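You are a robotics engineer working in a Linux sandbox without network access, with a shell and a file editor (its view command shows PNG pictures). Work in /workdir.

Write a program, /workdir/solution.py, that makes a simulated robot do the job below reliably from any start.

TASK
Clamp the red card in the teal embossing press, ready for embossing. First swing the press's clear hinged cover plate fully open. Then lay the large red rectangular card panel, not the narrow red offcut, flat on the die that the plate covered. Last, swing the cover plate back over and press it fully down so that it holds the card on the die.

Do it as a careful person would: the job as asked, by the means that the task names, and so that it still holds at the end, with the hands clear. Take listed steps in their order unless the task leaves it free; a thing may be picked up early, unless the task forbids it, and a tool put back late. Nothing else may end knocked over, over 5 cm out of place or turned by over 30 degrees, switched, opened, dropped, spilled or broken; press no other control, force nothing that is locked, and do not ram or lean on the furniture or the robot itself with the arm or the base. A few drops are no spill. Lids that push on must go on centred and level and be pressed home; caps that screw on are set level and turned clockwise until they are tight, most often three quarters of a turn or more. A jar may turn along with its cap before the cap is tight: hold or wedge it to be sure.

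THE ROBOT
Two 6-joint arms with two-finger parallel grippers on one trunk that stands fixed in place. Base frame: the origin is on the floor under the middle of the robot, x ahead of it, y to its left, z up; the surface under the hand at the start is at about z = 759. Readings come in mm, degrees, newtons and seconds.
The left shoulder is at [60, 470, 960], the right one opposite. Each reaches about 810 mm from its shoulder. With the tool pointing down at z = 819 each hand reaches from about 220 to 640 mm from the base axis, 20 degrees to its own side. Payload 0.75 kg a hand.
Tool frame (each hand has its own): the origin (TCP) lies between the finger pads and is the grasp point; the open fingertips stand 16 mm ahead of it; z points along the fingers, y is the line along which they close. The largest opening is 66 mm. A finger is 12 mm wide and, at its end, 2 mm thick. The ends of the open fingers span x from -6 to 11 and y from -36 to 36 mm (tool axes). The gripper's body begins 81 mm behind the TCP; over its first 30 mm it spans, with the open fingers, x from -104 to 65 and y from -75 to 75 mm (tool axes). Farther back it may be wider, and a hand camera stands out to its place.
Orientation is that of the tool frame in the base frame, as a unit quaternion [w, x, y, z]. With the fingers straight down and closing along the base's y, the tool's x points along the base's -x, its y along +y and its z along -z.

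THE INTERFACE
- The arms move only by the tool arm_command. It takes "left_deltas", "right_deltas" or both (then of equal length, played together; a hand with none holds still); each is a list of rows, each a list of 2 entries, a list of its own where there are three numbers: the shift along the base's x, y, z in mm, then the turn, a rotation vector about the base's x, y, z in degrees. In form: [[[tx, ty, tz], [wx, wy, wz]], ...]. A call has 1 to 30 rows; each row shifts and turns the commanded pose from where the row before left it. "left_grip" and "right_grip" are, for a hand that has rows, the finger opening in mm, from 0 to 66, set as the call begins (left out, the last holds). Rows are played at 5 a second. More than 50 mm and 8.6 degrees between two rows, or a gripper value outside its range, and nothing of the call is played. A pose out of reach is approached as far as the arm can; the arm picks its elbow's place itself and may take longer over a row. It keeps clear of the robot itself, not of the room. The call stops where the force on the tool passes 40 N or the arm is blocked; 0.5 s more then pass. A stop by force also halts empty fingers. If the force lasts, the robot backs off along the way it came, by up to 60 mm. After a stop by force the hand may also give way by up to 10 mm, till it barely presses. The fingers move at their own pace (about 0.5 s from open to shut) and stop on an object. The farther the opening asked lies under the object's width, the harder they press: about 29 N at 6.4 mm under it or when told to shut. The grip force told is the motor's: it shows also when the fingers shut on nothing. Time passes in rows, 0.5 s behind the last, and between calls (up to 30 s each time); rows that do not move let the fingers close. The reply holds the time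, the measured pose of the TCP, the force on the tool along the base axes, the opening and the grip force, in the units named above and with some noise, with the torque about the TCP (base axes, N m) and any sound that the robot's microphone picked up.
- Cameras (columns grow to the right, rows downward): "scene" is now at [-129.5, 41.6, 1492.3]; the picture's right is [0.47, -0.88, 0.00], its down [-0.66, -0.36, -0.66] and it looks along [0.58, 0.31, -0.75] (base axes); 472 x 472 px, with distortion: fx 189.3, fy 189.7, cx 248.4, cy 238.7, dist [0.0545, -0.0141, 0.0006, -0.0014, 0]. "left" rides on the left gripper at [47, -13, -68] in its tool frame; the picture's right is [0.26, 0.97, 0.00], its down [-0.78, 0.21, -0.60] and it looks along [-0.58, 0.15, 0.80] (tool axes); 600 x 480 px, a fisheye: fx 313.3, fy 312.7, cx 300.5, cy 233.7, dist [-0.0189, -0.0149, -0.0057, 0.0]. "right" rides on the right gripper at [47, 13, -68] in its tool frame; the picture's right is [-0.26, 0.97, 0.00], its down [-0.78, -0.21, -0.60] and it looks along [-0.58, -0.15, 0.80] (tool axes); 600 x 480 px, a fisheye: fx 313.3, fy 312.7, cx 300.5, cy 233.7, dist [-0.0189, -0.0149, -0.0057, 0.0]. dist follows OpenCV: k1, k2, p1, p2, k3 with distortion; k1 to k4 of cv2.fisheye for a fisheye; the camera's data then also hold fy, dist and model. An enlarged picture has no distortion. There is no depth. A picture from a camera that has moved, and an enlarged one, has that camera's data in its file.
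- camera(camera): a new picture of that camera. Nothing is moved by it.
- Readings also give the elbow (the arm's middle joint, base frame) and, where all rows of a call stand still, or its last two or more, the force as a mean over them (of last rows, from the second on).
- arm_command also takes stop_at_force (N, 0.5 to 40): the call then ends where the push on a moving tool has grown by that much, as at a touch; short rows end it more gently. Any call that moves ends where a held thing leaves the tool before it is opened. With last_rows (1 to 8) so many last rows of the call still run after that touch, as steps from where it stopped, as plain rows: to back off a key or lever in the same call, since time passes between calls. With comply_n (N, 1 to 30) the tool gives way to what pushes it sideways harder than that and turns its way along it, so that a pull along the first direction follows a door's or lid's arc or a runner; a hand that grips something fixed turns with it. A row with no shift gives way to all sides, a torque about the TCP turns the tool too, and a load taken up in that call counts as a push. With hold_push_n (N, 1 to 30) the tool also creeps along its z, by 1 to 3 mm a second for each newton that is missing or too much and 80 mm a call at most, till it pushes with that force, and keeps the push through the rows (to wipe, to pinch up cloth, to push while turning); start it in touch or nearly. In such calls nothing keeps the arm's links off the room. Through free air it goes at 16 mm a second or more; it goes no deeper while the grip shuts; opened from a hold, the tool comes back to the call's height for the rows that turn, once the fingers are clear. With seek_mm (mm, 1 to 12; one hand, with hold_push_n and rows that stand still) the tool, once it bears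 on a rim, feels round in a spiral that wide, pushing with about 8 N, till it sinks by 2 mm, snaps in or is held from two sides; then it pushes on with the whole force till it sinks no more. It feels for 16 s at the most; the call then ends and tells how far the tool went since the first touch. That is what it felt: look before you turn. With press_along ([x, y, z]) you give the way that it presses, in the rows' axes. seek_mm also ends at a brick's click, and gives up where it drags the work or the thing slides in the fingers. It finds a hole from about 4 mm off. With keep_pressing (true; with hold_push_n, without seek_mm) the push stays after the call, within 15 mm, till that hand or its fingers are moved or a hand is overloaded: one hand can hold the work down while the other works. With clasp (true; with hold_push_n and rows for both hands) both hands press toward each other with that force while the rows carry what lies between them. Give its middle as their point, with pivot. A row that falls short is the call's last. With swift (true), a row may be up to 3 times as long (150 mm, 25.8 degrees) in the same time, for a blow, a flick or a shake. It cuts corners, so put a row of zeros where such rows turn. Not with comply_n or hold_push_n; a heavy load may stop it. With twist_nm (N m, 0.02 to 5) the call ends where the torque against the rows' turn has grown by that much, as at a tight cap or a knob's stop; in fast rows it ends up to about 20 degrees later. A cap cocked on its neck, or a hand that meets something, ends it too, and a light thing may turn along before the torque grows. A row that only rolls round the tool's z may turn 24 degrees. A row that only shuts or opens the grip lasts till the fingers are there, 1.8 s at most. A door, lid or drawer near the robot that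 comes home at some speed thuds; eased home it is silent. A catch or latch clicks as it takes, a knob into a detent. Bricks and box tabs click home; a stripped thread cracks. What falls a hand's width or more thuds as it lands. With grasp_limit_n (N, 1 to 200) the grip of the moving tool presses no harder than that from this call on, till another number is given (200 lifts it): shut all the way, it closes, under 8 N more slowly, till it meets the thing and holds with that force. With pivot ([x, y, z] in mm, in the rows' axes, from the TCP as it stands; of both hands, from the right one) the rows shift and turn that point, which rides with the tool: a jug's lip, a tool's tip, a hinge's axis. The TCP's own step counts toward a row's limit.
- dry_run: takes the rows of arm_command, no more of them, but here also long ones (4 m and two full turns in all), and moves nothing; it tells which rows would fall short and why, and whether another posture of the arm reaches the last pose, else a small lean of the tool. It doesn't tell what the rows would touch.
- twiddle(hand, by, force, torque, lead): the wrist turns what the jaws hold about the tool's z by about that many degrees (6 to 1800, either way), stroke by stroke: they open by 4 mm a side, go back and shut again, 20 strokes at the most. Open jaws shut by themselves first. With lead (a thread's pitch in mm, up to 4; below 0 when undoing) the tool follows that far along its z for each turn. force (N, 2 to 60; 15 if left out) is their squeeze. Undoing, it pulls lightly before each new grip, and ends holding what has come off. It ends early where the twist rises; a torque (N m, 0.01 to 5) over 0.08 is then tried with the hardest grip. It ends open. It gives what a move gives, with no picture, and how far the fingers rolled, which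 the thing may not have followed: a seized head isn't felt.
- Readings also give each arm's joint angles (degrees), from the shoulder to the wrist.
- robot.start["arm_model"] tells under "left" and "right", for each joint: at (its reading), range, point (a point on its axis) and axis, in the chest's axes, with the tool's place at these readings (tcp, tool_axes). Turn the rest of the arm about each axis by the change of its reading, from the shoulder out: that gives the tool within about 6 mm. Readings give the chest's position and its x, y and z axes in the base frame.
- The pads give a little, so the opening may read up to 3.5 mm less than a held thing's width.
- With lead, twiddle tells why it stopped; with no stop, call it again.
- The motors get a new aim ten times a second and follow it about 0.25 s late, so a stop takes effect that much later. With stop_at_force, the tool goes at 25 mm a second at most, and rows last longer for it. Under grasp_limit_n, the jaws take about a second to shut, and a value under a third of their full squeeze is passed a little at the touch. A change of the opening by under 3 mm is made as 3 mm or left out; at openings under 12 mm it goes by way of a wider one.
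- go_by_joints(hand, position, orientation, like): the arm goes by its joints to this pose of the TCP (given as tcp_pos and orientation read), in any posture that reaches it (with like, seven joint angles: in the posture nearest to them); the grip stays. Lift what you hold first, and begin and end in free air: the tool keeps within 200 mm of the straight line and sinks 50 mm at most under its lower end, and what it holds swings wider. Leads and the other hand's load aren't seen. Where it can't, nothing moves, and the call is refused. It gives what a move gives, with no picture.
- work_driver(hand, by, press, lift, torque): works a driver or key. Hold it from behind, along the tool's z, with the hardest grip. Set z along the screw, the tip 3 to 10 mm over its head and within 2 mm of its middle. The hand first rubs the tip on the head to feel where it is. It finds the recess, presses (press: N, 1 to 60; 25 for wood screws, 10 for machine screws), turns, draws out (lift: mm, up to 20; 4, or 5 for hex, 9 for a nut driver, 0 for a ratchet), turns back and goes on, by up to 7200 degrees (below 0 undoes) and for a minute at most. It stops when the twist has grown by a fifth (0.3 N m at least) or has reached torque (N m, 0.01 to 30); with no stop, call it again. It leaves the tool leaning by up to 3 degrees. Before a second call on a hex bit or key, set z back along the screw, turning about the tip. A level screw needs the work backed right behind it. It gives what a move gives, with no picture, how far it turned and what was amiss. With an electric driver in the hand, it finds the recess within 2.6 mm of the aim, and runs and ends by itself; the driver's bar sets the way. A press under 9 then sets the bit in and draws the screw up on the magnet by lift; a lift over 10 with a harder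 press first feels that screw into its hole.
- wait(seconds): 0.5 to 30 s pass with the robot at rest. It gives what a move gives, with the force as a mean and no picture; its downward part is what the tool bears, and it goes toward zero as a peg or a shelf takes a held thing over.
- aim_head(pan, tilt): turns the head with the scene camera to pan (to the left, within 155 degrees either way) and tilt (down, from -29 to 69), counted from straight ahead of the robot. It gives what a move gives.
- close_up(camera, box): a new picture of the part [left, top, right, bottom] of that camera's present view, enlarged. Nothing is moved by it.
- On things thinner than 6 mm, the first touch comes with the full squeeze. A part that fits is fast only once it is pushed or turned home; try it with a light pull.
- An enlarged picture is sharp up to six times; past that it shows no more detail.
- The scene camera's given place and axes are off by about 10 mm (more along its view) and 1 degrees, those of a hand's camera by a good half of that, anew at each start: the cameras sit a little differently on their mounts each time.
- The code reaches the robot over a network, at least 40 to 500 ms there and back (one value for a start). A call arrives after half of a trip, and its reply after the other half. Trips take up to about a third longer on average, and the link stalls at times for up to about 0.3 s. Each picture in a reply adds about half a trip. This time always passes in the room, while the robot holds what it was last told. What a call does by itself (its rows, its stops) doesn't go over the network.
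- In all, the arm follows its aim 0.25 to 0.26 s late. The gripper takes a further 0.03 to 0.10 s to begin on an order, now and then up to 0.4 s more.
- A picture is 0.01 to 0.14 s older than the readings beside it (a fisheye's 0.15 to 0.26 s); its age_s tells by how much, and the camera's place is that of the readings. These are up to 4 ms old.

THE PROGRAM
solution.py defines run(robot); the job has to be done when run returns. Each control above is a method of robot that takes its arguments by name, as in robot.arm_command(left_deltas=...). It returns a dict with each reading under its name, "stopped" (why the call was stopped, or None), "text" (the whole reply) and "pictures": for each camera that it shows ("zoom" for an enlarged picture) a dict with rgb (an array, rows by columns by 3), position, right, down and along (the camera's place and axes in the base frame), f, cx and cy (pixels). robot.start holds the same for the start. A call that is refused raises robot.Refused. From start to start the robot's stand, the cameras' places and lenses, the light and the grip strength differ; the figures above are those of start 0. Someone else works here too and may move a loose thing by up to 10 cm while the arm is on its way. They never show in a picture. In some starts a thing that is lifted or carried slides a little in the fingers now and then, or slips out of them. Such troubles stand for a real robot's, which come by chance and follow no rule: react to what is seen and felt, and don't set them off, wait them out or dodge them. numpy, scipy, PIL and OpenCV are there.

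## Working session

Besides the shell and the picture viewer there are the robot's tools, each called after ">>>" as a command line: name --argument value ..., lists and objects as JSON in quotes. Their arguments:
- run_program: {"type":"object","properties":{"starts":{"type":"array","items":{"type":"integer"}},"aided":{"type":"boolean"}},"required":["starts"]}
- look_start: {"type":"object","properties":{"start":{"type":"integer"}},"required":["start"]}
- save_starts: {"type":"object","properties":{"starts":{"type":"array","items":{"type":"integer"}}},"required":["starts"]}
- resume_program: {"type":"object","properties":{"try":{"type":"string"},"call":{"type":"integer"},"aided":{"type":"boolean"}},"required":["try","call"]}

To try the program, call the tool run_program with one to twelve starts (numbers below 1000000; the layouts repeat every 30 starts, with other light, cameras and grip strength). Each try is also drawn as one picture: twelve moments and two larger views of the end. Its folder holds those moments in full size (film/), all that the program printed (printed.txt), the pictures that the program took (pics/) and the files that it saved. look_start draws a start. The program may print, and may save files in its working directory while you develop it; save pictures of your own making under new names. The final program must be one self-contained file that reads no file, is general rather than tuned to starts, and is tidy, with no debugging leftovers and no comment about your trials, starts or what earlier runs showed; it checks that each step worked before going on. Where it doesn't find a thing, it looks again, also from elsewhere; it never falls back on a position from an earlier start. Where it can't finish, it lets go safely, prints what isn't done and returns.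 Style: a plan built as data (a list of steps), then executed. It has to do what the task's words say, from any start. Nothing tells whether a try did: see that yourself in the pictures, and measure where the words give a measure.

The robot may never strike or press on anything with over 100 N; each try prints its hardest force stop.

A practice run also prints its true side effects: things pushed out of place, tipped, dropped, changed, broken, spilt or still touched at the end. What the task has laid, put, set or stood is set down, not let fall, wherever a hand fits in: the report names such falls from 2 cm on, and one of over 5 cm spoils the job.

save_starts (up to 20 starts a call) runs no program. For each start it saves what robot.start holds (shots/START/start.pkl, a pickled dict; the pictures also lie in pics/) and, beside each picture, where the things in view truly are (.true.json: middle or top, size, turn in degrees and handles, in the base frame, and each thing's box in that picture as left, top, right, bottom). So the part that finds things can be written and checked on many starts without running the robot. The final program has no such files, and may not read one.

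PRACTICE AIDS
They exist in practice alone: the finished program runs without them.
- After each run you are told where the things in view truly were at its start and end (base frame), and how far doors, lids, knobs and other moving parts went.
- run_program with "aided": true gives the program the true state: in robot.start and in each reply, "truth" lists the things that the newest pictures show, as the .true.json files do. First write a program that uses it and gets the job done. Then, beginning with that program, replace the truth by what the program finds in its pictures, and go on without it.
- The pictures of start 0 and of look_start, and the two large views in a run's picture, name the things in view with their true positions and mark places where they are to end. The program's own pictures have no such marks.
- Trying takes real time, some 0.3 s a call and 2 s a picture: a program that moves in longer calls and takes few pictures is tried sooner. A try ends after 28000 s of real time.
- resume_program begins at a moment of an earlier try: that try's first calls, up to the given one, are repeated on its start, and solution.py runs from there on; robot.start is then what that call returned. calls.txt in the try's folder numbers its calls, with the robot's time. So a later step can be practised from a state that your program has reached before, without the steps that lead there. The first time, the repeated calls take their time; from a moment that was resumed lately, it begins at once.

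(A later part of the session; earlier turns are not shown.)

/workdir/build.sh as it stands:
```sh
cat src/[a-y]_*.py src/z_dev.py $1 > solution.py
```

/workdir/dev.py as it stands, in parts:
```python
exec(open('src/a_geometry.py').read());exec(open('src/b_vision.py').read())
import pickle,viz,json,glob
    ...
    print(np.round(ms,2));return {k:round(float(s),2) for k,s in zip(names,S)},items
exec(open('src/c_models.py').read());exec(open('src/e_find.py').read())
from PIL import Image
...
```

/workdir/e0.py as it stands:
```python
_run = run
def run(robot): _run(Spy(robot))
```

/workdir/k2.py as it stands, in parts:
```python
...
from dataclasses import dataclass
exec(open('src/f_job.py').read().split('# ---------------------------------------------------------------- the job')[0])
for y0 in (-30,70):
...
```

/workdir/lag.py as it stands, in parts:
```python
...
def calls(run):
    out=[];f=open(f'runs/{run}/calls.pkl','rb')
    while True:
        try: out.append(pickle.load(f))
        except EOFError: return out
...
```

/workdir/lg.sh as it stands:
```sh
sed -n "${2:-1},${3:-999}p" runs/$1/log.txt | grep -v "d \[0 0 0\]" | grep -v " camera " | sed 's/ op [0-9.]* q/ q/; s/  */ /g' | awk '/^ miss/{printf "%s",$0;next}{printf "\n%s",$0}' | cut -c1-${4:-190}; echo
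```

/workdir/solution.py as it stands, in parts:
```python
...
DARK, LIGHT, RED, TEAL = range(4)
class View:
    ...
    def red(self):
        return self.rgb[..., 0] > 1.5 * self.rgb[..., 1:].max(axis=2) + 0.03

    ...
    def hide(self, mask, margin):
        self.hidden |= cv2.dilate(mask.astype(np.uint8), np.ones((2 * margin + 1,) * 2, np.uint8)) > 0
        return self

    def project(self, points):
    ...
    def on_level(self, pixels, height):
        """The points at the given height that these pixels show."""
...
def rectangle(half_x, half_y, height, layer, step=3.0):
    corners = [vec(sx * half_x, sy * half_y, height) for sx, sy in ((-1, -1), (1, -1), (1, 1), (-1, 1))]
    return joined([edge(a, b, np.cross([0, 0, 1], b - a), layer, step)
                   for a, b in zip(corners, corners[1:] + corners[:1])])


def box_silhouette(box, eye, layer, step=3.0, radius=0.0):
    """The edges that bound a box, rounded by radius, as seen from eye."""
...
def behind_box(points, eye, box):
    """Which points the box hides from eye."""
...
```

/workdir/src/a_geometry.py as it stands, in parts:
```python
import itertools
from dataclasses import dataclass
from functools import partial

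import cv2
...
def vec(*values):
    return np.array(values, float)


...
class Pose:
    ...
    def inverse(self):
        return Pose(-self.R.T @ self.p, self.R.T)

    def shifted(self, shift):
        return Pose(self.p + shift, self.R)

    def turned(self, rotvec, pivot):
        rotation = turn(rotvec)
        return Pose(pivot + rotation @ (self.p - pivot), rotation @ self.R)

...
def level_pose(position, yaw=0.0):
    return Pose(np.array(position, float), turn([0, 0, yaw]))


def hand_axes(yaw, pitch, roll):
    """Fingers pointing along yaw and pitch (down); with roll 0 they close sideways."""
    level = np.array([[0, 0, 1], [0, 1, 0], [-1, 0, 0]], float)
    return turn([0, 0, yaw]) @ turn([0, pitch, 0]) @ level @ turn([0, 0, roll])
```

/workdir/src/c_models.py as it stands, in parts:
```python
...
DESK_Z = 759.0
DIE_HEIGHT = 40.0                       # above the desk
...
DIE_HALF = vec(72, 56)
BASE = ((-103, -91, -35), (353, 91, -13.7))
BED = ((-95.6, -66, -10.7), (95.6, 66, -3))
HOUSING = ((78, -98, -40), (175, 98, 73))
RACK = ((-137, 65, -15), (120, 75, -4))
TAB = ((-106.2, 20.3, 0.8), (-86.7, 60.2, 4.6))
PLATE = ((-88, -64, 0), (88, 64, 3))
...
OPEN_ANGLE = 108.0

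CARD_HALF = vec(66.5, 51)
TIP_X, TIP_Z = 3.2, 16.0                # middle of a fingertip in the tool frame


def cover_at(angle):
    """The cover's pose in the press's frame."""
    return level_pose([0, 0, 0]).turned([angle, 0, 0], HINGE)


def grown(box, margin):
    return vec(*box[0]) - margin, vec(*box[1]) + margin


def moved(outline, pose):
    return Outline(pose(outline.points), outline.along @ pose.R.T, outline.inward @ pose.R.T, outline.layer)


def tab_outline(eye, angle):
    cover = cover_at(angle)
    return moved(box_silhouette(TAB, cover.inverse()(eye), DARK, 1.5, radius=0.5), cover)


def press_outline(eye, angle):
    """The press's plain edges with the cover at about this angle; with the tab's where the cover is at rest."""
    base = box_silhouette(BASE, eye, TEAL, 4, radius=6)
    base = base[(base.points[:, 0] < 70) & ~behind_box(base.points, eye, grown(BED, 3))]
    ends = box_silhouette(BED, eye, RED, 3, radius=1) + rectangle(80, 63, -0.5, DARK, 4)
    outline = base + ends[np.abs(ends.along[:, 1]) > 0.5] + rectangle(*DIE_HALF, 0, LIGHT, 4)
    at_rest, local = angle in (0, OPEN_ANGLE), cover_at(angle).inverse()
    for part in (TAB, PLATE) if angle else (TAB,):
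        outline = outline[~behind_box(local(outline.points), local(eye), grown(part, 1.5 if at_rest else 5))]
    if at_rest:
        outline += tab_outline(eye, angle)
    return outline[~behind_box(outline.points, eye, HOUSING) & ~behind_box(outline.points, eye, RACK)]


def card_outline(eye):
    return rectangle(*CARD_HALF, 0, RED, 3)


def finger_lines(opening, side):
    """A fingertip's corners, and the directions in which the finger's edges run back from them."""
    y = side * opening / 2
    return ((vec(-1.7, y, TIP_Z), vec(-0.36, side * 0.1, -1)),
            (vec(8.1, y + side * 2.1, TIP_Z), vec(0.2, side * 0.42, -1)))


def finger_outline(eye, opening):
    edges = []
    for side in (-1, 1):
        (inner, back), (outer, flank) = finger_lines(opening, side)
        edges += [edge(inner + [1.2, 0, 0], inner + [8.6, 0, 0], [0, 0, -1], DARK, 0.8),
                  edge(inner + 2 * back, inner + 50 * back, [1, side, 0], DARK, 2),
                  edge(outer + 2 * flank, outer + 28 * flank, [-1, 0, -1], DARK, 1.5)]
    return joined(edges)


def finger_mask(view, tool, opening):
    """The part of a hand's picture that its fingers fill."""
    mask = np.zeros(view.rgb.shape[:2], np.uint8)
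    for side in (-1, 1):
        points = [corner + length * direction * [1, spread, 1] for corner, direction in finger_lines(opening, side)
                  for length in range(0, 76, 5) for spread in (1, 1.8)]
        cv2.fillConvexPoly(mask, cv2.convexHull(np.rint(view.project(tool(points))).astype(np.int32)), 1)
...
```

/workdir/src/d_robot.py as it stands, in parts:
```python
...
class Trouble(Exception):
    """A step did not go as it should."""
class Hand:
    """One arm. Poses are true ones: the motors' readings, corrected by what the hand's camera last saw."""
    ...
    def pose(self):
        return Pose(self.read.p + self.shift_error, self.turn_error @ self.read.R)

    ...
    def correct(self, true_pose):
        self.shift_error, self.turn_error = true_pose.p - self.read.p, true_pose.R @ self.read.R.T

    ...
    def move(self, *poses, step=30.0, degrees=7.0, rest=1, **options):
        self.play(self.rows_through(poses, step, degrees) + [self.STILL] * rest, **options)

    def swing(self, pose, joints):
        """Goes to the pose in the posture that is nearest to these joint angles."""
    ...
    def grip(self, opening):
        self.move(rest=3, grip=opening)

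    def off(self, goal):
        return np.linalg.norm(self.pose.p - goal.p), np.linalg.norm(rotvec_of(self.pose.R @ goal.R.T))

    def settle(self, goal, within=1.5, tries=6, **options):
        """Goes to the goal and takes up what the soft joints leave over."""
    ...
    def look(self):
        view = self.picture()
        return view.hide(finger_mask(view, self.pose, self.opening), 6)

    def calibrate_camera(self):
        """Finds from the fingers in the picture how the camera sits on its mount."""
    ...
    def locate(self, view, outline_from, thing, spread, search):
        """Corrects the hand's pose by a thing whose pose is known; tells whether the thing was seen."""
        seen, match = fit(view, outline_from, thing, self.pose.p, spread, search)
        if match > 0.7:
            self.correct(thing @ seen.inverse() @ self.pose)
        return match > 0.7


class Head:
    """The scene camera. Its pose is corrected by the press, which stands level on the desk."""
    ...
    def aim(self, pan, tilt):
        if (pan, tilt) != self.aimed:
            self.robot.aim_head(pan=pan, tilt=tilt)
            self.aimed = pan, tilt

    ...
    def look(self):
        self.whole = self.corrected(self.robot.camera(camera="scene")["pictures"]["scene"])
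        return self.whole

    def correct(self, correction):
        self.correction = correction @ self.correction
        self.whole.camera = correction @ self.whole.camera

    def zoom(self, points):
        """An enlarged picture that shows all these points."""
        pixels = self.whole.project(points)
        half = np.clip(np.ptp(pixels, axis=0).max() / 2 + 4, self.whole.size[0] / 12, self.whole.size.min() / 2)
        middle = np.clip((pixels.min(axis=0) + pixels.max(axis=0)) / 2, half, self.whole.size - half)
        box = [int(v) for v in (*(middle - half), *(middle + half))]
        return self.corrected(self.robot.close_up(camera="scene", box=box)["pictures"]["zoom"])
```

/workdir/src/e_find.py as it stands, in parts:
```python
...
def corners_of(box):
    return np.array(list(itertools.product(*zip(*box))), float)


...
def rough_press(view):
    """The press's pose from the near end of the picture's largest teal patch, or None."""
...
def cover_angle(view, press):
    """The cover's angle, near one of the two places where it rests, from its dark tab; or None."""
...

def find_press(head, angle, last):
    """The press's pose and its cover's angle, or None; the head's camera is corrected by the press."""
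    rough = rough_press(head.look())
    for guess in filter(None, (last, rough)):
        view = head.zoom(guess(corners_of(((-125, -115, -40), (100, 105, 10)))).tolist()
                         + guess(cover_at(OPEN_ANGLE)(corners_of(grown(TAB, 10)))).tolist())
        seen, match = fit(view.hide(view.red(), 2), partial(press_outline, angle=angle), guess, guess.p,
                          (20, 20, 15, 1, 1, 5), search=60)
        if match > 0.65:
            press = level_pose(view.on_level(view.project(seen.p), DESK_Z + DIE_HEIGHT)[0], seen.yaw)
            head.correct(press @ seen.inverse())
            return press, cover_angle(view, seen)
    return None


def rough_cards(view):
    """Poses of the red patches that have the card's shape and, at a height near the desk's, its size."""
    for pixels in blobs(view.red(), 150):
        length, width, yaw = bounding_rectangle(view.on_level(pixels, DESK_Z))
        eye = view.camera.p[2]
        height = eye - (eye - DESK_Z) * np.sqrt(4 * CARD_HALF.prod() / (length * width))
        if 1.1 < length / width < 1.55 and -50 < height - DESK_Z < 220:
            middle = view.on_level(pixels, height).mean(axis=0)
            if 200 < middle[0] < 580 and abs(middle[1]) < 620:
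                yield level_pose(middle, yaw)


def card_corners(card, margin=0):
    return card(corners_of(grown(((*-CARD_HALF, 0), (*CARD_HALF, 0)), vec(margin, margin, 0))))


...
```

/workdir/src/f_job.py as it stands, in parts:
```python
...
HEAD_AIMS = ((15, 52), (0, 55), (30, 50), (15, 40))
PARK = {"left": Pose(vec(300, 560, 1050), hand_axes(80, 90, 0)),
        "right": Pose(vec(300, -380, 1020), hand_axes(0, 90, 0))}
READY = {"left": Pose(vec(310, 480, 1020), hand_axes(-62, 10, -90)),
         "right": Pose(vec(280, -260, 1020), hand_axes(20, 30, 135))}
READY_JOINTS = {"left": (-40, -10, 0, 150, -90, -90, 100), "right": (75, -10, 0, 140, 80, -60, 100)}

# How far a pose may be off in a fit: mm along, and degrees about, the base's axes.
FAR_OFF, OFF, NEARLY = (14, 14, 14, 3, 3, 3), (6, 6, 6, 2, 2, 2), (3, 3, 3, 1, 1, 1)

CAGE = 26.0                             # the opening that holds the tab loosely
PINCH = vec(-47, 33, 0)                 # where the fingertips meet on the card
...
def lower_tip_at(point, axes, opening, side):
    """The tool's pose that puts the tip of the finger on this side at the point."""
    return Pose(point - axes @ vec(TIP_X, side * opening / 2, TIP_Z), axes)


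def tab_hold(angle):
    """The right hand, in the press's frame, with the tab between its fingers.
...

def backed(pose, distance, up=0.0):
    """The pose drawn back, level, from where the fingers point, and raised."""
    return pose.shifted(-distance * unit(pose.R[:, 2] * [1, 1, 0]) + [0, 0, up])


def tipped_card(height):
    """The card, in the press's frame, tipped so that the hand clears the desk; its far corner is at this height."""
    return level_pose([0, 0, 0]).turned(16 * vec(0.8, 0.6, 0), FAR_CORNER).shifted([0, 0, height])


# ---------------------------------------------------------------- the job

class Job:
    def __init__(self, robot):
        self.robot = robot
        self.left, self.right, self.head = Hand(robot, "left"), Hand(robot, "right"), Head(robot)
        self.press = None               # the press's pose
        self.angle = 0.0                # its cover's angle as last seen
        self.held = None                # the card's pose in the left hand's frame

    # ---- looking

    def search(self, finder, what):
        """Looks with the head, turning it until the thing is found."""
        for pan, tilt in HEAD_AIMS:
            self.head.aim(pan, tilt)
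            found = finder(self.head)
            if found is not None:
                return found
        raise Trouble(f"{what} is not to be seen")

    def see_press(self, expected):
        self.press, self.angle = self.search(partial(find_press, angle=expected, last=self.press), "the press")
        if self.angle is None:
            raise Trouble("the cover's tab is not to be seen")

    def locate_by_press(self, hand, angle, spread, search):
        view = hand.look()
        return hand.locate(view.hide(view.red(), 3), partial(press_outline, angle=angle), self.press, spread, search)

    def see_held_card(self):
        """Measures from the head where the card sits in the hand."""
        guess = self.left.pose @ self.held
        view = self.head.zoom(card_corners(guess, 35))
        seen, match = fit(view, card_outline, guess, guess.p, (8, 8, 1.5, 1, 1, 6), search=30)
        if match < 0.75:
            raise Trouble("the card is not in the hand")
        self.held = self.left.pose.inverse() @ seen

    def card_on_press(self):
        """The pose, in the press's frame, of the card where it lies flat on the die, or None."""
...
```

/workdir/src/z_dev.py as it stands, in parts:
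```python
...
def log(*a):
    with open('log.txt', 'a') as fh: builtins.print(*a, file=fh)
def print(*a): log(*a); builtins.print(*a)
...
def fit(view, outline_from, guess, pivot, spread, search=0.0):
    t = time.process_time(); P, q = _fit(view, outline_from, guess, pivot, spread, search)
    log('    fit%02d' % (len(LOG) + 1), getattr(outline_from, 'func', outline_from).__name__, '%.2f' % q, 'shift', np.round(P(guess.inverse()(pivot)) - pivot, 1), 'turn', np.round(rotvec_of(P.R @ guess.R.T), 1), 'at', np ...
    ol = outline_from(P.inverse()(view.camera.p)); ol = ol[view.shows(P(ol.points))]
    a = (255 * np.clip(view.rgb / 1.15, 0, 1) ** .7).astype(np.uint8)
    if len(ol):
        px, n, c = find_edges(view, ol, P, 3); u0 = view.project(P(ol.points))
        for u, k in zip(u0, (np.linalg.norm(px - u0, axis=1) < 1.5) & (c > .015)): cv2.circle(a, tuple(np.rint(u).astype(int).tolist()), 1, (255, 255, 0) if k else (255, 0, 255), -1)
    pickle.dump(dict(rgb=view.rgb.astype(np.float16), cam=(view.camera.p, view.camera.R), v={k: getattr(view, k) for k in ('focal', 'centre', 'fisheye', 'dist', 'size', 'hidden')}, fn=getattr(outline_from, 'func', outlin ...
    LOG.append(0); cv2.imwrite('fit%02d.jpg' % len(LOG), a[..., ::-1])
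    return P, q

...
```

```bash
cd /workdir && python3 - <<'EOF'
from lag import calls
for run in ('015_start0','015_start1'):
    for n,name,kw,r in calls(run):
        if kw.get('hold_push_n'):
            print(n,kw.get('hold_push_n'),[l for l in r['text'].split('\n') if not any(l.startswith(k) for k in ('left_','right_','chest','head','time'))], r['right_wrist_force' if 'right_deltas' in kw else 'left_wrist_force'])
EOF
sh lg.sh 015_start2 | sed -n '/^CARD/,$p' | head -24; cat lag.py
```

```text
105 3 ["left joints allow a turn about the tool's z of: [180.0, -160.0]"] [-4.1, 3.7, 6.9]
107 3 ["left joints allow a turn about the tool's z of: [200.0, -140.0]"] [10.0, -11.4, 9.3]
120 3 ["left joints allow a turn about the tool's z of: [180.0, -170.0]"] [-3.0, 2.3, 8.2]
122 3 ["left joints allow a turn about the tool's z of: [180.0, -170.0]"] [-8.2, 12.4, 9.0]
168 15 ["right joints allow a turn about the tool's z of: [160.0, -190.0]"] [-6.0, -11.3, 22.1]
101 3 ["left joints allow a turn about the tool's z of: [190.0, -160.0]"] [-7.6, 10.4, 7.4]
103 3 ["left joints allow a turn about the tool's z of: [200.0, -140.0]"] [14.3, -18.0, 8.3]
116 3 ["left joints allow a turn about the tool's z of: [190.0, -150.0]"] [-0.1, 0.2, 8.5]
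118 3 ["left joints allow a turn about the tool's z of: [190.0, -160.0]"] [-12.2, 16.1, 7.1]
160 15 ["right joints allow a turn about the tool's z of: [110.0, -180.0]"] [-7.2, -12.5, 22.9]
CARD [ 5. -5. 0.] -0.007454726299920593
 #95 t117.0 l d [ 32. -32.2 -91.1] p [417.6, 41.6, 887.7] F [-5.3, 5.5, 2.8] q [52 30 85 -8 41 12]  miss [ 3.5 -1.5 3. ] [-0.6 -0.6 0.5]
 fit24 press_outline 1.00 shift [-14.7 -6.3 -2.5] turn [ 0.3 1.9 -2.4] at [353.4 26.7 796.3] 0.4s
 #98 t120.0 l d [-23.4 -4.2 -66. ] p [395.5, 35.4, 825.5] F [3.9, -4.1, 5.1] q [53 35 88 -4 35 9]  miss [-4.2 -0.8 -1.3] [ 0.2 0.6 -0.2]
 #99 t121.2 l d [7. 2.9 1.3] p [401.1, 38.1, 824.6] F [2.9, -4.4, 4.4] q [53 35 88 -5 34 9]  miss [ 1.4 1.9 -2.2] [ 0. -0.4 -0. ]
 fit25 press_outline 0.00 shift [ 0. -0. 0.] turn [0. 0. 0.] at [371.5 32.7 799. ] 0.0s
 #102 t123.8 l d [-1. -8.1 -6. ] p [399.5, 34.6, 818.0] F [-6.4, 8.3, 5.2] q [53 36 88 -5 33 9]  miss [-0.2 -1.6 4.2] [-0.3 -0. -0. ]
 #103 t124.9 l d [-2.2 5.8 -8.7] p [400.0, 34.1, 817.7] F [-0.6, 1.5, 11.7] q [53 36 88 -5 33 9]  miss [ 0.3 -2.1 3.9] [-0.5 -0.1 -0.1]
 #104 t125.9 l d [-0.3 2.1 -3.9] p [400.0, 34.1, 817.7] F [-1.2, 1.6, 12.2] q [53 36 88 -5 33 10]  miss [ 0.3 -2.1 3.9] [-0.5 -0.3 0.1]
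 #105 t127.1 l d [-0.3 2.1 -3.9] p [400.3, 34.5, 817.4] F [4.5, -8.4, 14.6] q [53 36 88 -5 32 10]  miss [ 0.6 -1.7 3.6] [-0.5 -0.4 -0. ]
 #106 t128.3 l d [-1.4 3.1 -4.3] p [400.4, 34.6, 817.5] F [5.9, -9.5, 14.4] q [53 36 88 -5 32 10]  miss [ 0.7 -1.6 3.7] [-0.4 -0.3 -0. ]
 #107 t129.3 l d [-0.7 1.6 -3.7] p [400.4, 34.6, 817.5] F [0.5, -3.4, 15.8] q [53 36 88 -5 32 10]  miss [ 0.7 -1.6 3.7] [-0.5 -0.4 -0. ]
 #109 close_up scene cover 108.0 bed 0.0 card [400.0, 23.0, 799.0] -90.0 0
 #110 t136.0 l d [-17.3 7. 20.2] p [389.2, 49.6, 816.8] F [15.3, -16.8, 10.6] q [ 54 33 94 -14 30 27]  miss [11.7 -0.3 -1.1] [-2. -1.4 0.6]
 #111 close_up scene cover 108.0 bed -0.0 card [399.0, 25.0, 799.0] -90.0 0
 #112 t138.1 l d [ 1.9 -2.8 53.7] p [377.0, 58.3, 832.4] F [-1.7, 3.5, -9.7] q [ 55 31 93 -12 37 24]  miss [-12.2 8.7 -34.4] [ 4.1 2.7 -0.8]
 #113 t140.5 l d [-98.7 76.4 115.6] p [283.8, 126.1, 966.4] F [9.2, -14.6, -1.2] q [ 62 1 110 -12 51 28]  miss [ 2.6 -4.5 14. ] [-0.4 -0.7 0.1]
 #114 close_up scene cover 108.0 bed 0.0 card [399.0, 25.0, 799.0] -90.0 0
 fit26 card_outline 1.00 shift [-5.3 4.9 -0. ] turn [-0. 0. -0.] at [366.1 37.6 799. ] 0.3s
CARD [-5.3 5. -0. ] -0.0075107471372881
 #116 t144.2 l d [ 32.5 -33.5 -91.6] p [389.0, 46.0, 879.1] F [-11.4, 12.7, 1.7] q [53 28 89 -4 40 9]  miss [-0.4 -0.1 -2.7] [ 0.3 0.1 -0.2]
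 fit27 press_outline 1.00 shift [0. 2.2 5.5] turn [-1.5 1.6 0.1] at [369.2 32.7 804.5] 0.6s
 #119 t147.1 l d [ -3.3 5.5 -51.8] p [389.2, 48.4, 833.4] F [-0.6, -0.7, 5.0] q [52 31 93 -1 32 6]  miss [-0.1 0.3 1.1] [-0.3 -0.2 0. ]
 fit28 press_outline 1.00 shift [1.2 0.2 0.7] turn [ 0.2 -0.1 0.1] at [372.8 33. 799.6] 0.2s
from dev import *
from lib import fk,ik,q2R
import sys
def calls(run):
    out=[];f=open(f'runs/{run}/calls.pkl','rb')
    while True:
        try: out.append(pickle.load(f))
        except EOFError: return out
ix=[0,1,3,4,5,6]
def jac(m,q):
    p,R=fk(m,q);J=[]
    for i in ix:
        d=np.zeros(7);d[i]=.01;p2,R2=fk(m,q+d);J.append(np.r_[p2-p,rotvec_of(R2@R.T)]/.01)
    return np.array(J).T
def lags(run):
    C=calls(run);M=C[0][3]['arm_model'];cmd={};last={};out={'left':[],'right':[]}
    for n,name,kw,r in C[1:]:
        for s in('left','right'):
            if name=='go_by_joints' and kw['hand']==s: cmd[s]=Pose(np.array(kw['position']),q2R(kw['orientation']))
            elif s+'_deltas' in kw and s in cmd:
                for d,w in kw[s+'_deltas']: cmd[s]=Pose(cmd[s].p+d,turn(w)@cmd[s].R)
            else: continue
            q=np.array(r[s+'_joint angles']);P=Pose(np.array(r[s+'_tcp_pos']),q2R(r[s+'_orientation']))
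            J=jac(M[s],q);e=np.linalg.solve(J,np.r_[cmd[s].p-P.p,rotvec_of(cmd[s].R@P.R.T)])
            tau=np.r_[J[:3]*180/np.pi/1000,J[3:]].T@np.r_[r[s+'_wrist_force'],r[s+'_ft_torque']]
            out[s].append(np.r_[n,(q-last.get(s,q))[ix],e,tau,np.linalg.norm(fk(M[s],q)[0]-P.p)]);last[s]=q
    return {k:np.array(v) for k,v in out.items()}
def plot(series,title,size=(320,240)):
    a=np.full((size[1],size[0],3),255,np.uint8);X=np.concatenate([s[0] for s in series]);Y=np.concatenate([s[1] for s in series])
    x0,x1,y0,y1=X.min(),X.max(),np.percentile(Y,.5),np.percentile(Y,99.5)
    f=lambda x,y:(int(10+(x-x0)/(x1-x0+1e-9)*(size[0]-20)),int(size[1]-10-(y-y0)/(y1-y0+1e-9)*(size[1]-35)))
    cv2.line(a,f(x0,0),f(x1,0),(180,)*3);cv2.line(a,f(0,y0),f(0,y1),(180,)*3)
    for (x,y),c in zip(series,[(255,0,0),(0,150,0),(0,0,255),(0,0,0),(200,0,200)]):
        for u,v in zip(x,y): cv2.circle(a,f(u,v),2,c,-1)
    cv2.putText(a,'%s x%.1f..%.1f y%.2f..%.2f'%(title,x0,x1,y0,y1),(2,14),0,.42,(0,0,0));cv2.rectangle(a,(0,0),(size[0]-1,size[1]-1),(0,0,0));return a
if __name__=='__main__':
    O=[lags(r) for r in sys.argv[1:]];ims=[]
    for s in('left','right'):
        print([o[s][:,-1].max().round(1) for o in O])
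        ims+=[plot([(np.clip(o[s][:,1+j],-4,4),o[s][:,7+j]) for o in O],f'{s[0]}{j} dq') for j in range(6)]
        ims+=[plot([(o[s][:,13+j],o[s][:,7+j]) for o in O],f'{s[0]}{j} tau') for j in range(6)]
    mont(ims,6,'/tmp/lag.png')
```

```bash
cd /workdir && python3 - <<'EOF'
s=open('src/f_job.py').read()
head=s[:s.index('# ---------------------------------------------------------------- the job')]
head=head.replace('''def backed(pose''','''def on_press(card):
    """Whether a card, given in the press's frame, lies on its bed."""
    return np.all(np.abs(card.p) < (*BED[1][:2], 12))


def backed(pose''')
open('src/f_job.py','w').write(head+'''# ---------------------------------------------------------------- the job

class Job:
    """What is known of the work, and the actions that carry it on."""

    def __init__(self, robot):
        self.left, self.right, self.head = Hand(robot, "left"), Hand(robot, "right"), Head(robot)
        self.ready = self.surveyed = self.pressed = False
        self.press = None               # the press's pose
        self.angle = 0.0                # its cover's angle
        self.loose = None               # the card's pose where it was last seen off the press
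        self.held = None                # its pose in the left hand's frame, while it is there
        self.laid = None                # its pose in the press's frame, while it lies there

    @property
    def is_open(self):
        return self.angle > OPEN_ANGLE - 3

    @property
    def is_shut(self):
        return self.angle < 3

    @property
    def is_seated(self):
        """Whether the card lies on the die, inside the low frame round it."""
        return self.laid is not None and np.all(np.abs(card_corners(self.laid)[:, :2]) < DIE_HALF + 0.7)

    # ---- looking

    def search(self, finder, what):
        """Looks with the head, turning it until the thing is found."""
        for pan, tilt in HEAD_AIMS:
            self.head.aim(pan, tilt)
            found = finder(self.head)
            if found is not None:
                return found
        raise Trouble(f"{what} is not to be seen")

    def see_card_near(self, guess, spread):
        view = self.head.zoom(card_corners(guess, 40))
        seen, match = fit(view, card_outline, guess, guess.p, spread, search=45)
        return seen if match > 0.75 else None

    def see_held_card(self):
        """Measures where the card sits in the hand; tells whether it is there."""
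        seen = self.see_card_near(self.left.pose @ self.held, (10, 10, 1.5, 1, 1, 6))
        self.held = seen and self.left.pose.inverse() @ seen
        return seen is not None

    def see_laid_card(self, guess):
        seen = self.see_card_near(self.press @ level_pose(guess.p * [1, 1, 0], guess.yaw), (10, 10, .1, .1, .1, 6))
        return seen and self.press.inverse() @ seen

    def survey(self):
        """Finds the press, how its cover stands and where the card is."""
        self.press, self.angle = self.search(partial(find_press, last=self.press), "the press")
        if self.laid and self.angle < 45:
            self.laid = self.see_laid_card(self.laid) or self.laid
        elif not (self.held and self.see_held_card()):
            card = self.search(find_card, "the card")
            local = self.press.inverse() @ card
            if on_press(local):
                self.laid = self.see_laid_card(local) or local
            else:
                self.loose, self.laid = card, None
        self.surveyed = True

    def locate_by_press(self, hand, angle, spread, search):
        view = hand.look()
        if not self.laid:
            view.hide(view.red(), 3)
        return hand.locate(view, partial(press_outline, angle=angle, card=self.laid), self.press, spread, search)

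    # ---- actions

    def get_ready(self):
        for hand in (self.right, self.left):
            park = PARK[hand.side]
            for yaw in (0, -30, 30, -60):
                hand.move(park.turned([0, 0, yaw], park.p), grip=66)
                if hand.calibrate_camera():
                    break
            hand.swing(READY[hand.side], READY_JOINTS[hand.side])
        self.ready = True

    def stand_back(self):
        """Draws the hands out of the work and out of the head's view; a held card stays held."""
        for hand in (self.right, self.left):
            if hand.off(READY[hand.side])[0] > 60:
                out = 0 if hand is self.left and self.held else 45
                hand.move(backed(hand.pose, out, 3), backed(hand.pose, out, max(40, 990 - hand.pose.p[2])), step=15)
                hand.swing(READY[hand.side], READY_JOINTS[hand.side])

    def reach_tab(self, angle):
        hand, hold = self.right, self.press @ tab_hold(angle)
        if angle:
            way = ((50, 70, 60, FAR_OFF, 50), (40, 10, 60, OFF, 20))
        else:
            way = ((40, 100, 60, FAR_OFF, 66), (34, 45, 60, OFF, 30), (24, 14, CAGE, OFF, 15), (13, 0, CAGE, NEARLY, 15))
        for distance, up, opening, spread, search in way:
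            hand.settle(backed(hold, distance, up), within=(3 if angle else 1.5) + up / 6, grip=opening)
            if not self.locate_by_press(hand, angle, spread, search):
                raise Trouble("the right hand does not see the press")
        hand.settle(hold, step=5, within=3 if angle else 1.5)
        hand.grip(CAGE)

    def swing_cover(self, angles, looks=()):
        for angle in angles:
            self.right.move(self.press @ tab_hold(angle), step=6)
            if angle in looks:
                self.locate_by_press(self.right, angle, NEARLY, 15)

    def open_cover(self):
        hand, self.pressed = self.right, False
        self.reach_tab(0)
        self.swing_cover((6, 12, *range(20, 109, 8), 112))
        hand.move(backed(hand.pose, 45), grip=40, step=10)
        hand.move(backed(hand.pose, 0, 70), READY["right"])

    def take_card(self):
        hand, card = self.left, self.loose
        if card.p[2] < DESK_Z + 60:
            raise Trouble("the card lies too low for a finger to get under it")
        pinch = lower_tip_at(PINCH, hand_axes(np.clip(-62 - card.yaw, -75, -50), 0, -90), 0, 1)
        hand.correct(hand.read)
        for distance, up, spread, search in ((20, 100, FAR_OFF, 66), (35, 45, OFF, 30), (35, 32, NEARLY, 15)):
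            hand.settle(backed(card @ pinch, distance, up), within=up / 8, grip=44)
            if not hand.locate(hand.look(), card_outline, card, spread, search):
                raise Trouble("the left hand does not see the card where it was")
        hand.settle(backed(card @ pinch, 30), within=2.5)
        hand.locate(hand.look(), card_outline, card, (0.5, 0.5, 4, 1, 1, 0.5), 0)
        seen = self.see_card_near(card, (10, 10, .1, .1, .1, 6))
        if not seen or np.abs(card_corners(seen) - card_corners(card)).max() > 3:
            raise Trouble("the card has been moved")
        hand.settle(card @ pinch, step=8)
        hand.grip(0)
        self.held = hand.pose.inverse() @ card
        hand.move(backed(card @ pinch, 0, 30), step=10)
        seen, match = fit(hand.look(), card_outline, hand.pose @ pinch.inverse(), hand.pose.p, (1, 1, 4, 4, 4, 1), 15)
        self.held = hand.pose.inverse() @ seen if match > 0.7 else pinch.inverse()

    def lay_card(self):
        hand = self.left

        def holding(height):
            return self.press @ tipped_card(height) @ self.held.inverse()

        hand.move(holding(60).shifted([0, 120, 10]), holding(50))
        for height, spread, search in ((50, OFF, 40), (15, NEARLY, 15), (2, NEARLY, 0)):
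            hand.settle(holding(height), within=1.5 + height / 6, step=10)
            self.locate_by_press(hand, OPEN_ANGLE, spread, search)
            if not self.see_held_card():
                raise Trouble("the card is not in the hand")
        hand.settle(holding(0), within=2)
        self.release_card()

    def release_card(self):
        """Lowers the card's edge on one finger and draws that finger out, so steeply that the card stays behind."""
        hand, seat, opening = self.left, vec(TIP_X, 0, TIP_Z - 20), 30
        rim, self.held = self.held.inverse()(seat) * [1, 1, 0], None
        yaw = np.degrees(np.arctan2(*(self.press.R.T @ hand.pose.R)[1::-1, 2]))

        def under_rim(height, axes):
            return self.press @ Pose(rim + [0, 0, height] - axes @ (seat + [0, opening / 2, 0]), axes)

        steep = under_rim(19, hand_axes(-44, 48, -90))
        hand.grip(opening)
        hand.move(backed(under_rim(24, hand_axes((yaw - 44) / 2, 32, -90)), 1), step=5)
        hand.settle(backed(steep, 2), within=2.5, step=5)
        for distance in (12, 32):
            hand.move(backed(steep, distance), step=5)
        hand.move(backed(hand.pose, 30, 100), READY["left"])

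    def seat_card(self):
        """Slides the card to the middle of the die, with two fingertips pressed on it."""
        hand, axes = self.left, hand_axes(-48, 65, 0)
        touch = Pose(vec(-15, 15, 1) - axes @ vec(8, 0, TIP_Z), axes)
        start, end = self.press @ self.laid @ touch, self.press @ touch
        hand.swing(backed(start, 40, 170), STEEP_JOINTS)
        for up, spread, search in ((70, FAR_OFF, 66), (25, OFF, 30)):
            hand.settle(backed(start, 0, up), within=1.5 + up / 6, grip=44)
            self.locate_by_press(hand, OPEN_ANGLE, spread, search)
        hand.move(backed(start, 0, 8), step=8)
        hand.push(3, rest=10)
        hand.push(3, end @ start.inverse() @ hand.pose, step=2, degrees=1, rest=3)
        hand.move(backed(hand.pose, 0, 70), step=15)
        self.stand_back()

    def close_cover(self):
        hand = self.right
        self.reach_tab(OPEN_ANGLE)
        self.swing_cover((*range(100, 19, -8), 12, 6, 2, 0), looks=(52, 28))
        hand.move(backed(hand.pose, 20), step=5)
        hand.move(backed(hand.pose, 10, 30), backed(hand.pose, 30, 100), READY["right"])

    def press_cover(self):
        hand = self.right
        on_plate = self.press @ lower_tip_at(vec(-70, 36, PLATE[1][2] + 2), hand_axes(45, 38, 90), 0, -1)
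        hand.move(backed(on_plate, 60, 100), backed(on_plate, 50, 45), grip=40)
        self.locate_by_press(hand, 0, OFF, 30)
        hand.move(backed(on_plate, 0, 25), grip=0)
        hand.move(backed(on_plate, 0, 5), step=8)
        hand.push(PRESS_FORCE, rest=15)
        self.pressed = hand.force[2] > PRESS_FORCE / 2 and hand.off(on_plate)[0] < 15
        hand.move(backed(hand.pose, 0, 70), step=15)
        hand.move(backed(hand.pose, 30, 80), READY["right"])

    def let_go(self):
        """Puts a card that is still held back where it came from, and takes the hands away."""
        if self.held:
            hand, place = self.left, self.loose @ self.held.inverse()
            hand.move(backed(hand.pose, 0, 40), backed(place, 0, 50))
            hand.settle(backed(place, 0, 2), within=3, step=8)
            hand.grip(44)
            self.held = None
        self.stand_back()


@dataclass
class Step:
    name: str
    act: Callable
    done: Callable
    tries: int = 4


PLAN = [
    Step("get the hands ready", Job.get_ready, lambda job: job.ready),
    Step("see how things stand", Job.stand_back, lambda job: job.surveyed, tries=10),
    Step("swing the cover plate open", Job.open_cover, lambda job: job.is_open or job.is_seated),
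    Step("take the card", Job.take_card, lambda job: job.held or job.laid),
    Step("lay the card on the die", Job.lay_card, lambda job: job.laid),
    Step("seat the card in the die's frame", Job.seat_card, lambda job: job.is_seated),
    Step("swing the cover plate back", Job.close_cover, lambda job: job.is_seated and job.angle < 45),
    Step("press the cover plate down", Job.press_cover, lambda job: job.pressed and job.is_shut),
]


def attempt(robot, name, *actions):
    try:
        for action in actions:
            action()
    except (Trouble, robot.Refused) as trouble:
        print(f"{name}: {trouble}")
        return False
    return True


def run(robot):
    """Carries out the first step that is not done, looks at the result, and so on to the plan's end."""
    job, tries = Job(robot), Counter()
    while left_to_do := [step for step in PLAN if not step.done(job)]:
        step = left_to_do[0]
        if tries[step.name] == step.tries:
            attempt(robot, "let go", job.let_go)
            print("Not done:", "; ".join(step.name for step in left_to_do))
            return
        tries[step.name] += 1
        job.surveyed = False
        attempt(robot, step.name, partial(step.act, job), job.survey)
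    print("The card is clamped on the die.")
''')
s=open('src/f_job.py').read()
s=s.replace('''
# How far a pose may be off''','''STEEP_JOINTS = (45, 20, 0, 80, 0, 40, 0)

# How far a pose may be off''').replace('''CAGE = 26.0 ''','''PRESS_FORCE = 18.0                      # newtons on the shut cover
CAGE = 26.0 ''')
open('src/f_job.py','w').write(s)

s=open('src/a_geometry.py').read()
s=s.replace("from dataclasses import dataclass\nfrom functools import partial\n","from collections import Counter\nfrom dataclasses import dataclass\nfrom functools import partial\nfrom typing import Callable\n")
open('src/a_geometry.py','w').write(s)

s=open('src/d_robot.py').read()
s=s.replace('''    def off(self, goal):''','''    def push(self, newtons, *poses, **options):
        """Presses downward with this force, and keeps it on the way through the poses."""
        self.move(*poses, hold_push_n=newtons, press_along=[0, 0, -1], **options)

    def off(self, goal):''')
open('src/d_robot.py','w').write(s)

s=open('src/c_models.py').read()
a=s.index('def press_outline');b=s.index('def finger_lines')
s=s[:a]+'''def card_outline(eye):
    return rectangle(*CARD_HALF, 0, RED, 3)


def press_outline(eye, angle, card=None):
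    """The press's plain edges with the cover at about this angle, and those of a card that lies on it.

    The tab's edges count only where the cover is at rest.
    """
    def uncovered(outline, pose, box):
        return outline[~behind_box(pose.inverse()(outline.points), pose.inverse()(eye), box)]

    base = box_silhouette(BASE, eye, TEAL, 4, radius=6)
    base = base[(base.points[:, 0] < 70) & ~behind_box(base.points, eye, grown(BED, 3))]
    ends = box_silhouette(BED, eye, RED, 3, radius=1) + rectangle(80, 63, -0.5, DARK, 4)
    outline = base + ends[np.abs(ends.along[:, 1]) > 0.5] + rectangle(*DIE_HALF, 0, LIGHT, 4)
    if card:
        outline = uncovered(outline, card, grown(CARD, 2)) + moved(card_outline(eye), card.shifted([0, 0, 0.5]))
    at_rest = angle in (0, OPEN_ANGLE)
    for part in (TAB, PLATE) if angle else (TAB,):
        outline = uncovered(outline, cover_at(angle), grown(part, 1.5 if at_rest else 5))
    if at_rest:
        outline += tab_outline(eye, angle)
    return outline[~behind_box(outline.points, eye, HOUSING) & ~behind_box(outline.points, eye, RACK)]


'''+s[b:]
s=s.replace("CARD_HALF = vec(66.5, 51)\n","CARD_HALF = vec(66.5, 51)\nCARD = ((*-CARD_HALF, 0), (*CARD_HALF, 0))\n")
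open('src/c_models.py','w').write(s)

s=open('src/e_find.py').read()
a=s.index('def find_press');b=s.index('def rough_cards')
s=s[:a]+'''def find_press(head, last):
    """The press's pose and its cover's angle, or None; the head's camera is corrected by the press."""
    rough = rough_press(head.look())
    for guess in filter(None, (last, rough)):
        view = head.zoom(guess(corners_of(((-125, -115, -40), (100, 105, 10)))).tolist()
                         + guess(cover_at(OPEN_ANGLE)(corners_of(grown(TAB, 10)))).tolist())
        view.hide(view.red(), 2)
        seen, match = max((fit(view, partial(press_outline, angle=angle), guess, guess.p, (20, 20, 15, 1, 1, 5), 60)
                           for angle in (0, OPEN_ANGLE)), key=lambda found: found[1])
        angle = cover_angle(view, seen)
        if match > 0.65 and angle is not None:
            press = level_pose(view.on_level(view.project(seen.p), DESK_Z + DIE_HEIGHT)[0], seen.yaw)
            head.correct(press @ seen.inverse())
            return press, angle
    return None


'''+s[b:]
s=s.replace("corners_of(grown(((*-CARD_HALF, 0), (*CARD_HALF, 0)), vec(margin, margin, 0)))","corners_of(grown(CARD, vec(margin, margin, 0)))")
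open('src/e_find.py','w').write(s)

s=open('src/z_dev.py').read()
s=s.replace("kw=getattr(outline_from, 'keywords', {})","kw={k: (x.p, x.R) if isinstance(x, Pose) else x for k, x in getattr(outline_from, 'keywords', {}).items()}")
s=s.replace("_run = run\n","""_survey = Job.survey
def _sv(self):
    _survey(self); f = lambda P: None if P is None else (np.round(P.p, 1).tolist(), round(P.yaw, 1))
    log('SURVEY angle', self.angle, 'loose', f(self.loose), 'held', self.held is not None, 'laid', f(self.laid), 'pressed', self.pressed)
Job.survey = _sv
_attempt = attempt
def attempt(robot, name, *a): log('STEP', name); return _attempt(robot, name, *a)
_run = run
""")
open('src/z_dev.py','w').write(s)
EOF
cat e0.py; sh build.sh e0.py; python3 -m pyflakes solution.py 2>/dev/null | head; python3 -c "import ast;ast.parse(open('solution.py').read())"; tail -5 solution.py
```

```text
_run = run
def run(robot): _run(Spy(robot))
    _move(self, *poses, **kw)
    if poses: log('      miss', self.pose.p - poses[-1].p, rotvec_of(self.pose.R @ poses[-1].R.T))
Hand.move = _mv
_run = run
def run(robot): _run(Spy(robot))
```

```bash
cd /workdir && cat >> src/z_dev.py <<'EOF'
_survey = Job.survey
def _sv(self):
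    _survey(self); f = lambda P: None if P is None else (np.round(P.p, 1).tolist(), round(float(P.yaw), 1))
    log('SURVEY angle', self.angle, 'loose', f(self.loose), 'held', self.held is not None, 'laid', f(self.laid), 'pressed', self.pressed)
Job.survey = _sv
_attempt = attempt
def attempt(robot, name, *a): log('STEP', name); return _attempt(robot, name, *a)
EOF
sh build.sh e0.py
cat > summ.py <<'EOF'
import sys,glob,re
for d in sorted(glob.glob(f'runs/{sys.argv[1]}*'),key=lambda s:(s[:8],int(s.split('start')[1]))):
    L=open(d+'/log.txt').read().split('\n')
    steps=''.join({'get':'G','see':'S','swing the cover plate o':'O','take':'T','lay':'L','seat':'N','swing the cover plate b':'C','press':'P','let':'X'}[next(k for k in('get','see','swing the cover plate o','take','lay','seat','swing the cover plate b','press','let') if l[5:].startswith(k))] for l in L if l.startswith('STEP'))
    laid=[re.search(r'laid (.*) pressed',l).group(1) for l in L if l.startswith('SURVEY') and 'laid None' not in l]
    fits=[(float(l.split()[2]),l.split()[0],l.split()[1][:5]) for l in L if l.strip().startswith('fit')]
    F=max([(sum(float(x)**2 for x in m.group(1).split(','))**.5,l.split()[0]) for l in L if (m:=re.search(r' F \[(.*?)\]',l))] or [(0,'')])
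    notes=[l.strip()[:5]+l[l.index('] ',l.index(' q '))+1:][:110] for l in L if ' q [' in l and l[l.index(']',l.index(' q '))+1:].strip()]
    print(d[5:],steps,'laid',laid[:1],laid[-1:],'F%.0f%s'%F,'low',[f for f in fits if f[0]<.8][:6],notes[:3])
    for l in open(d+'/printed.txt').read().split('\n'):
        if l and 'is clamped' not in l: print('     ',l[:200])
EOF
```

```text
(no output)
```

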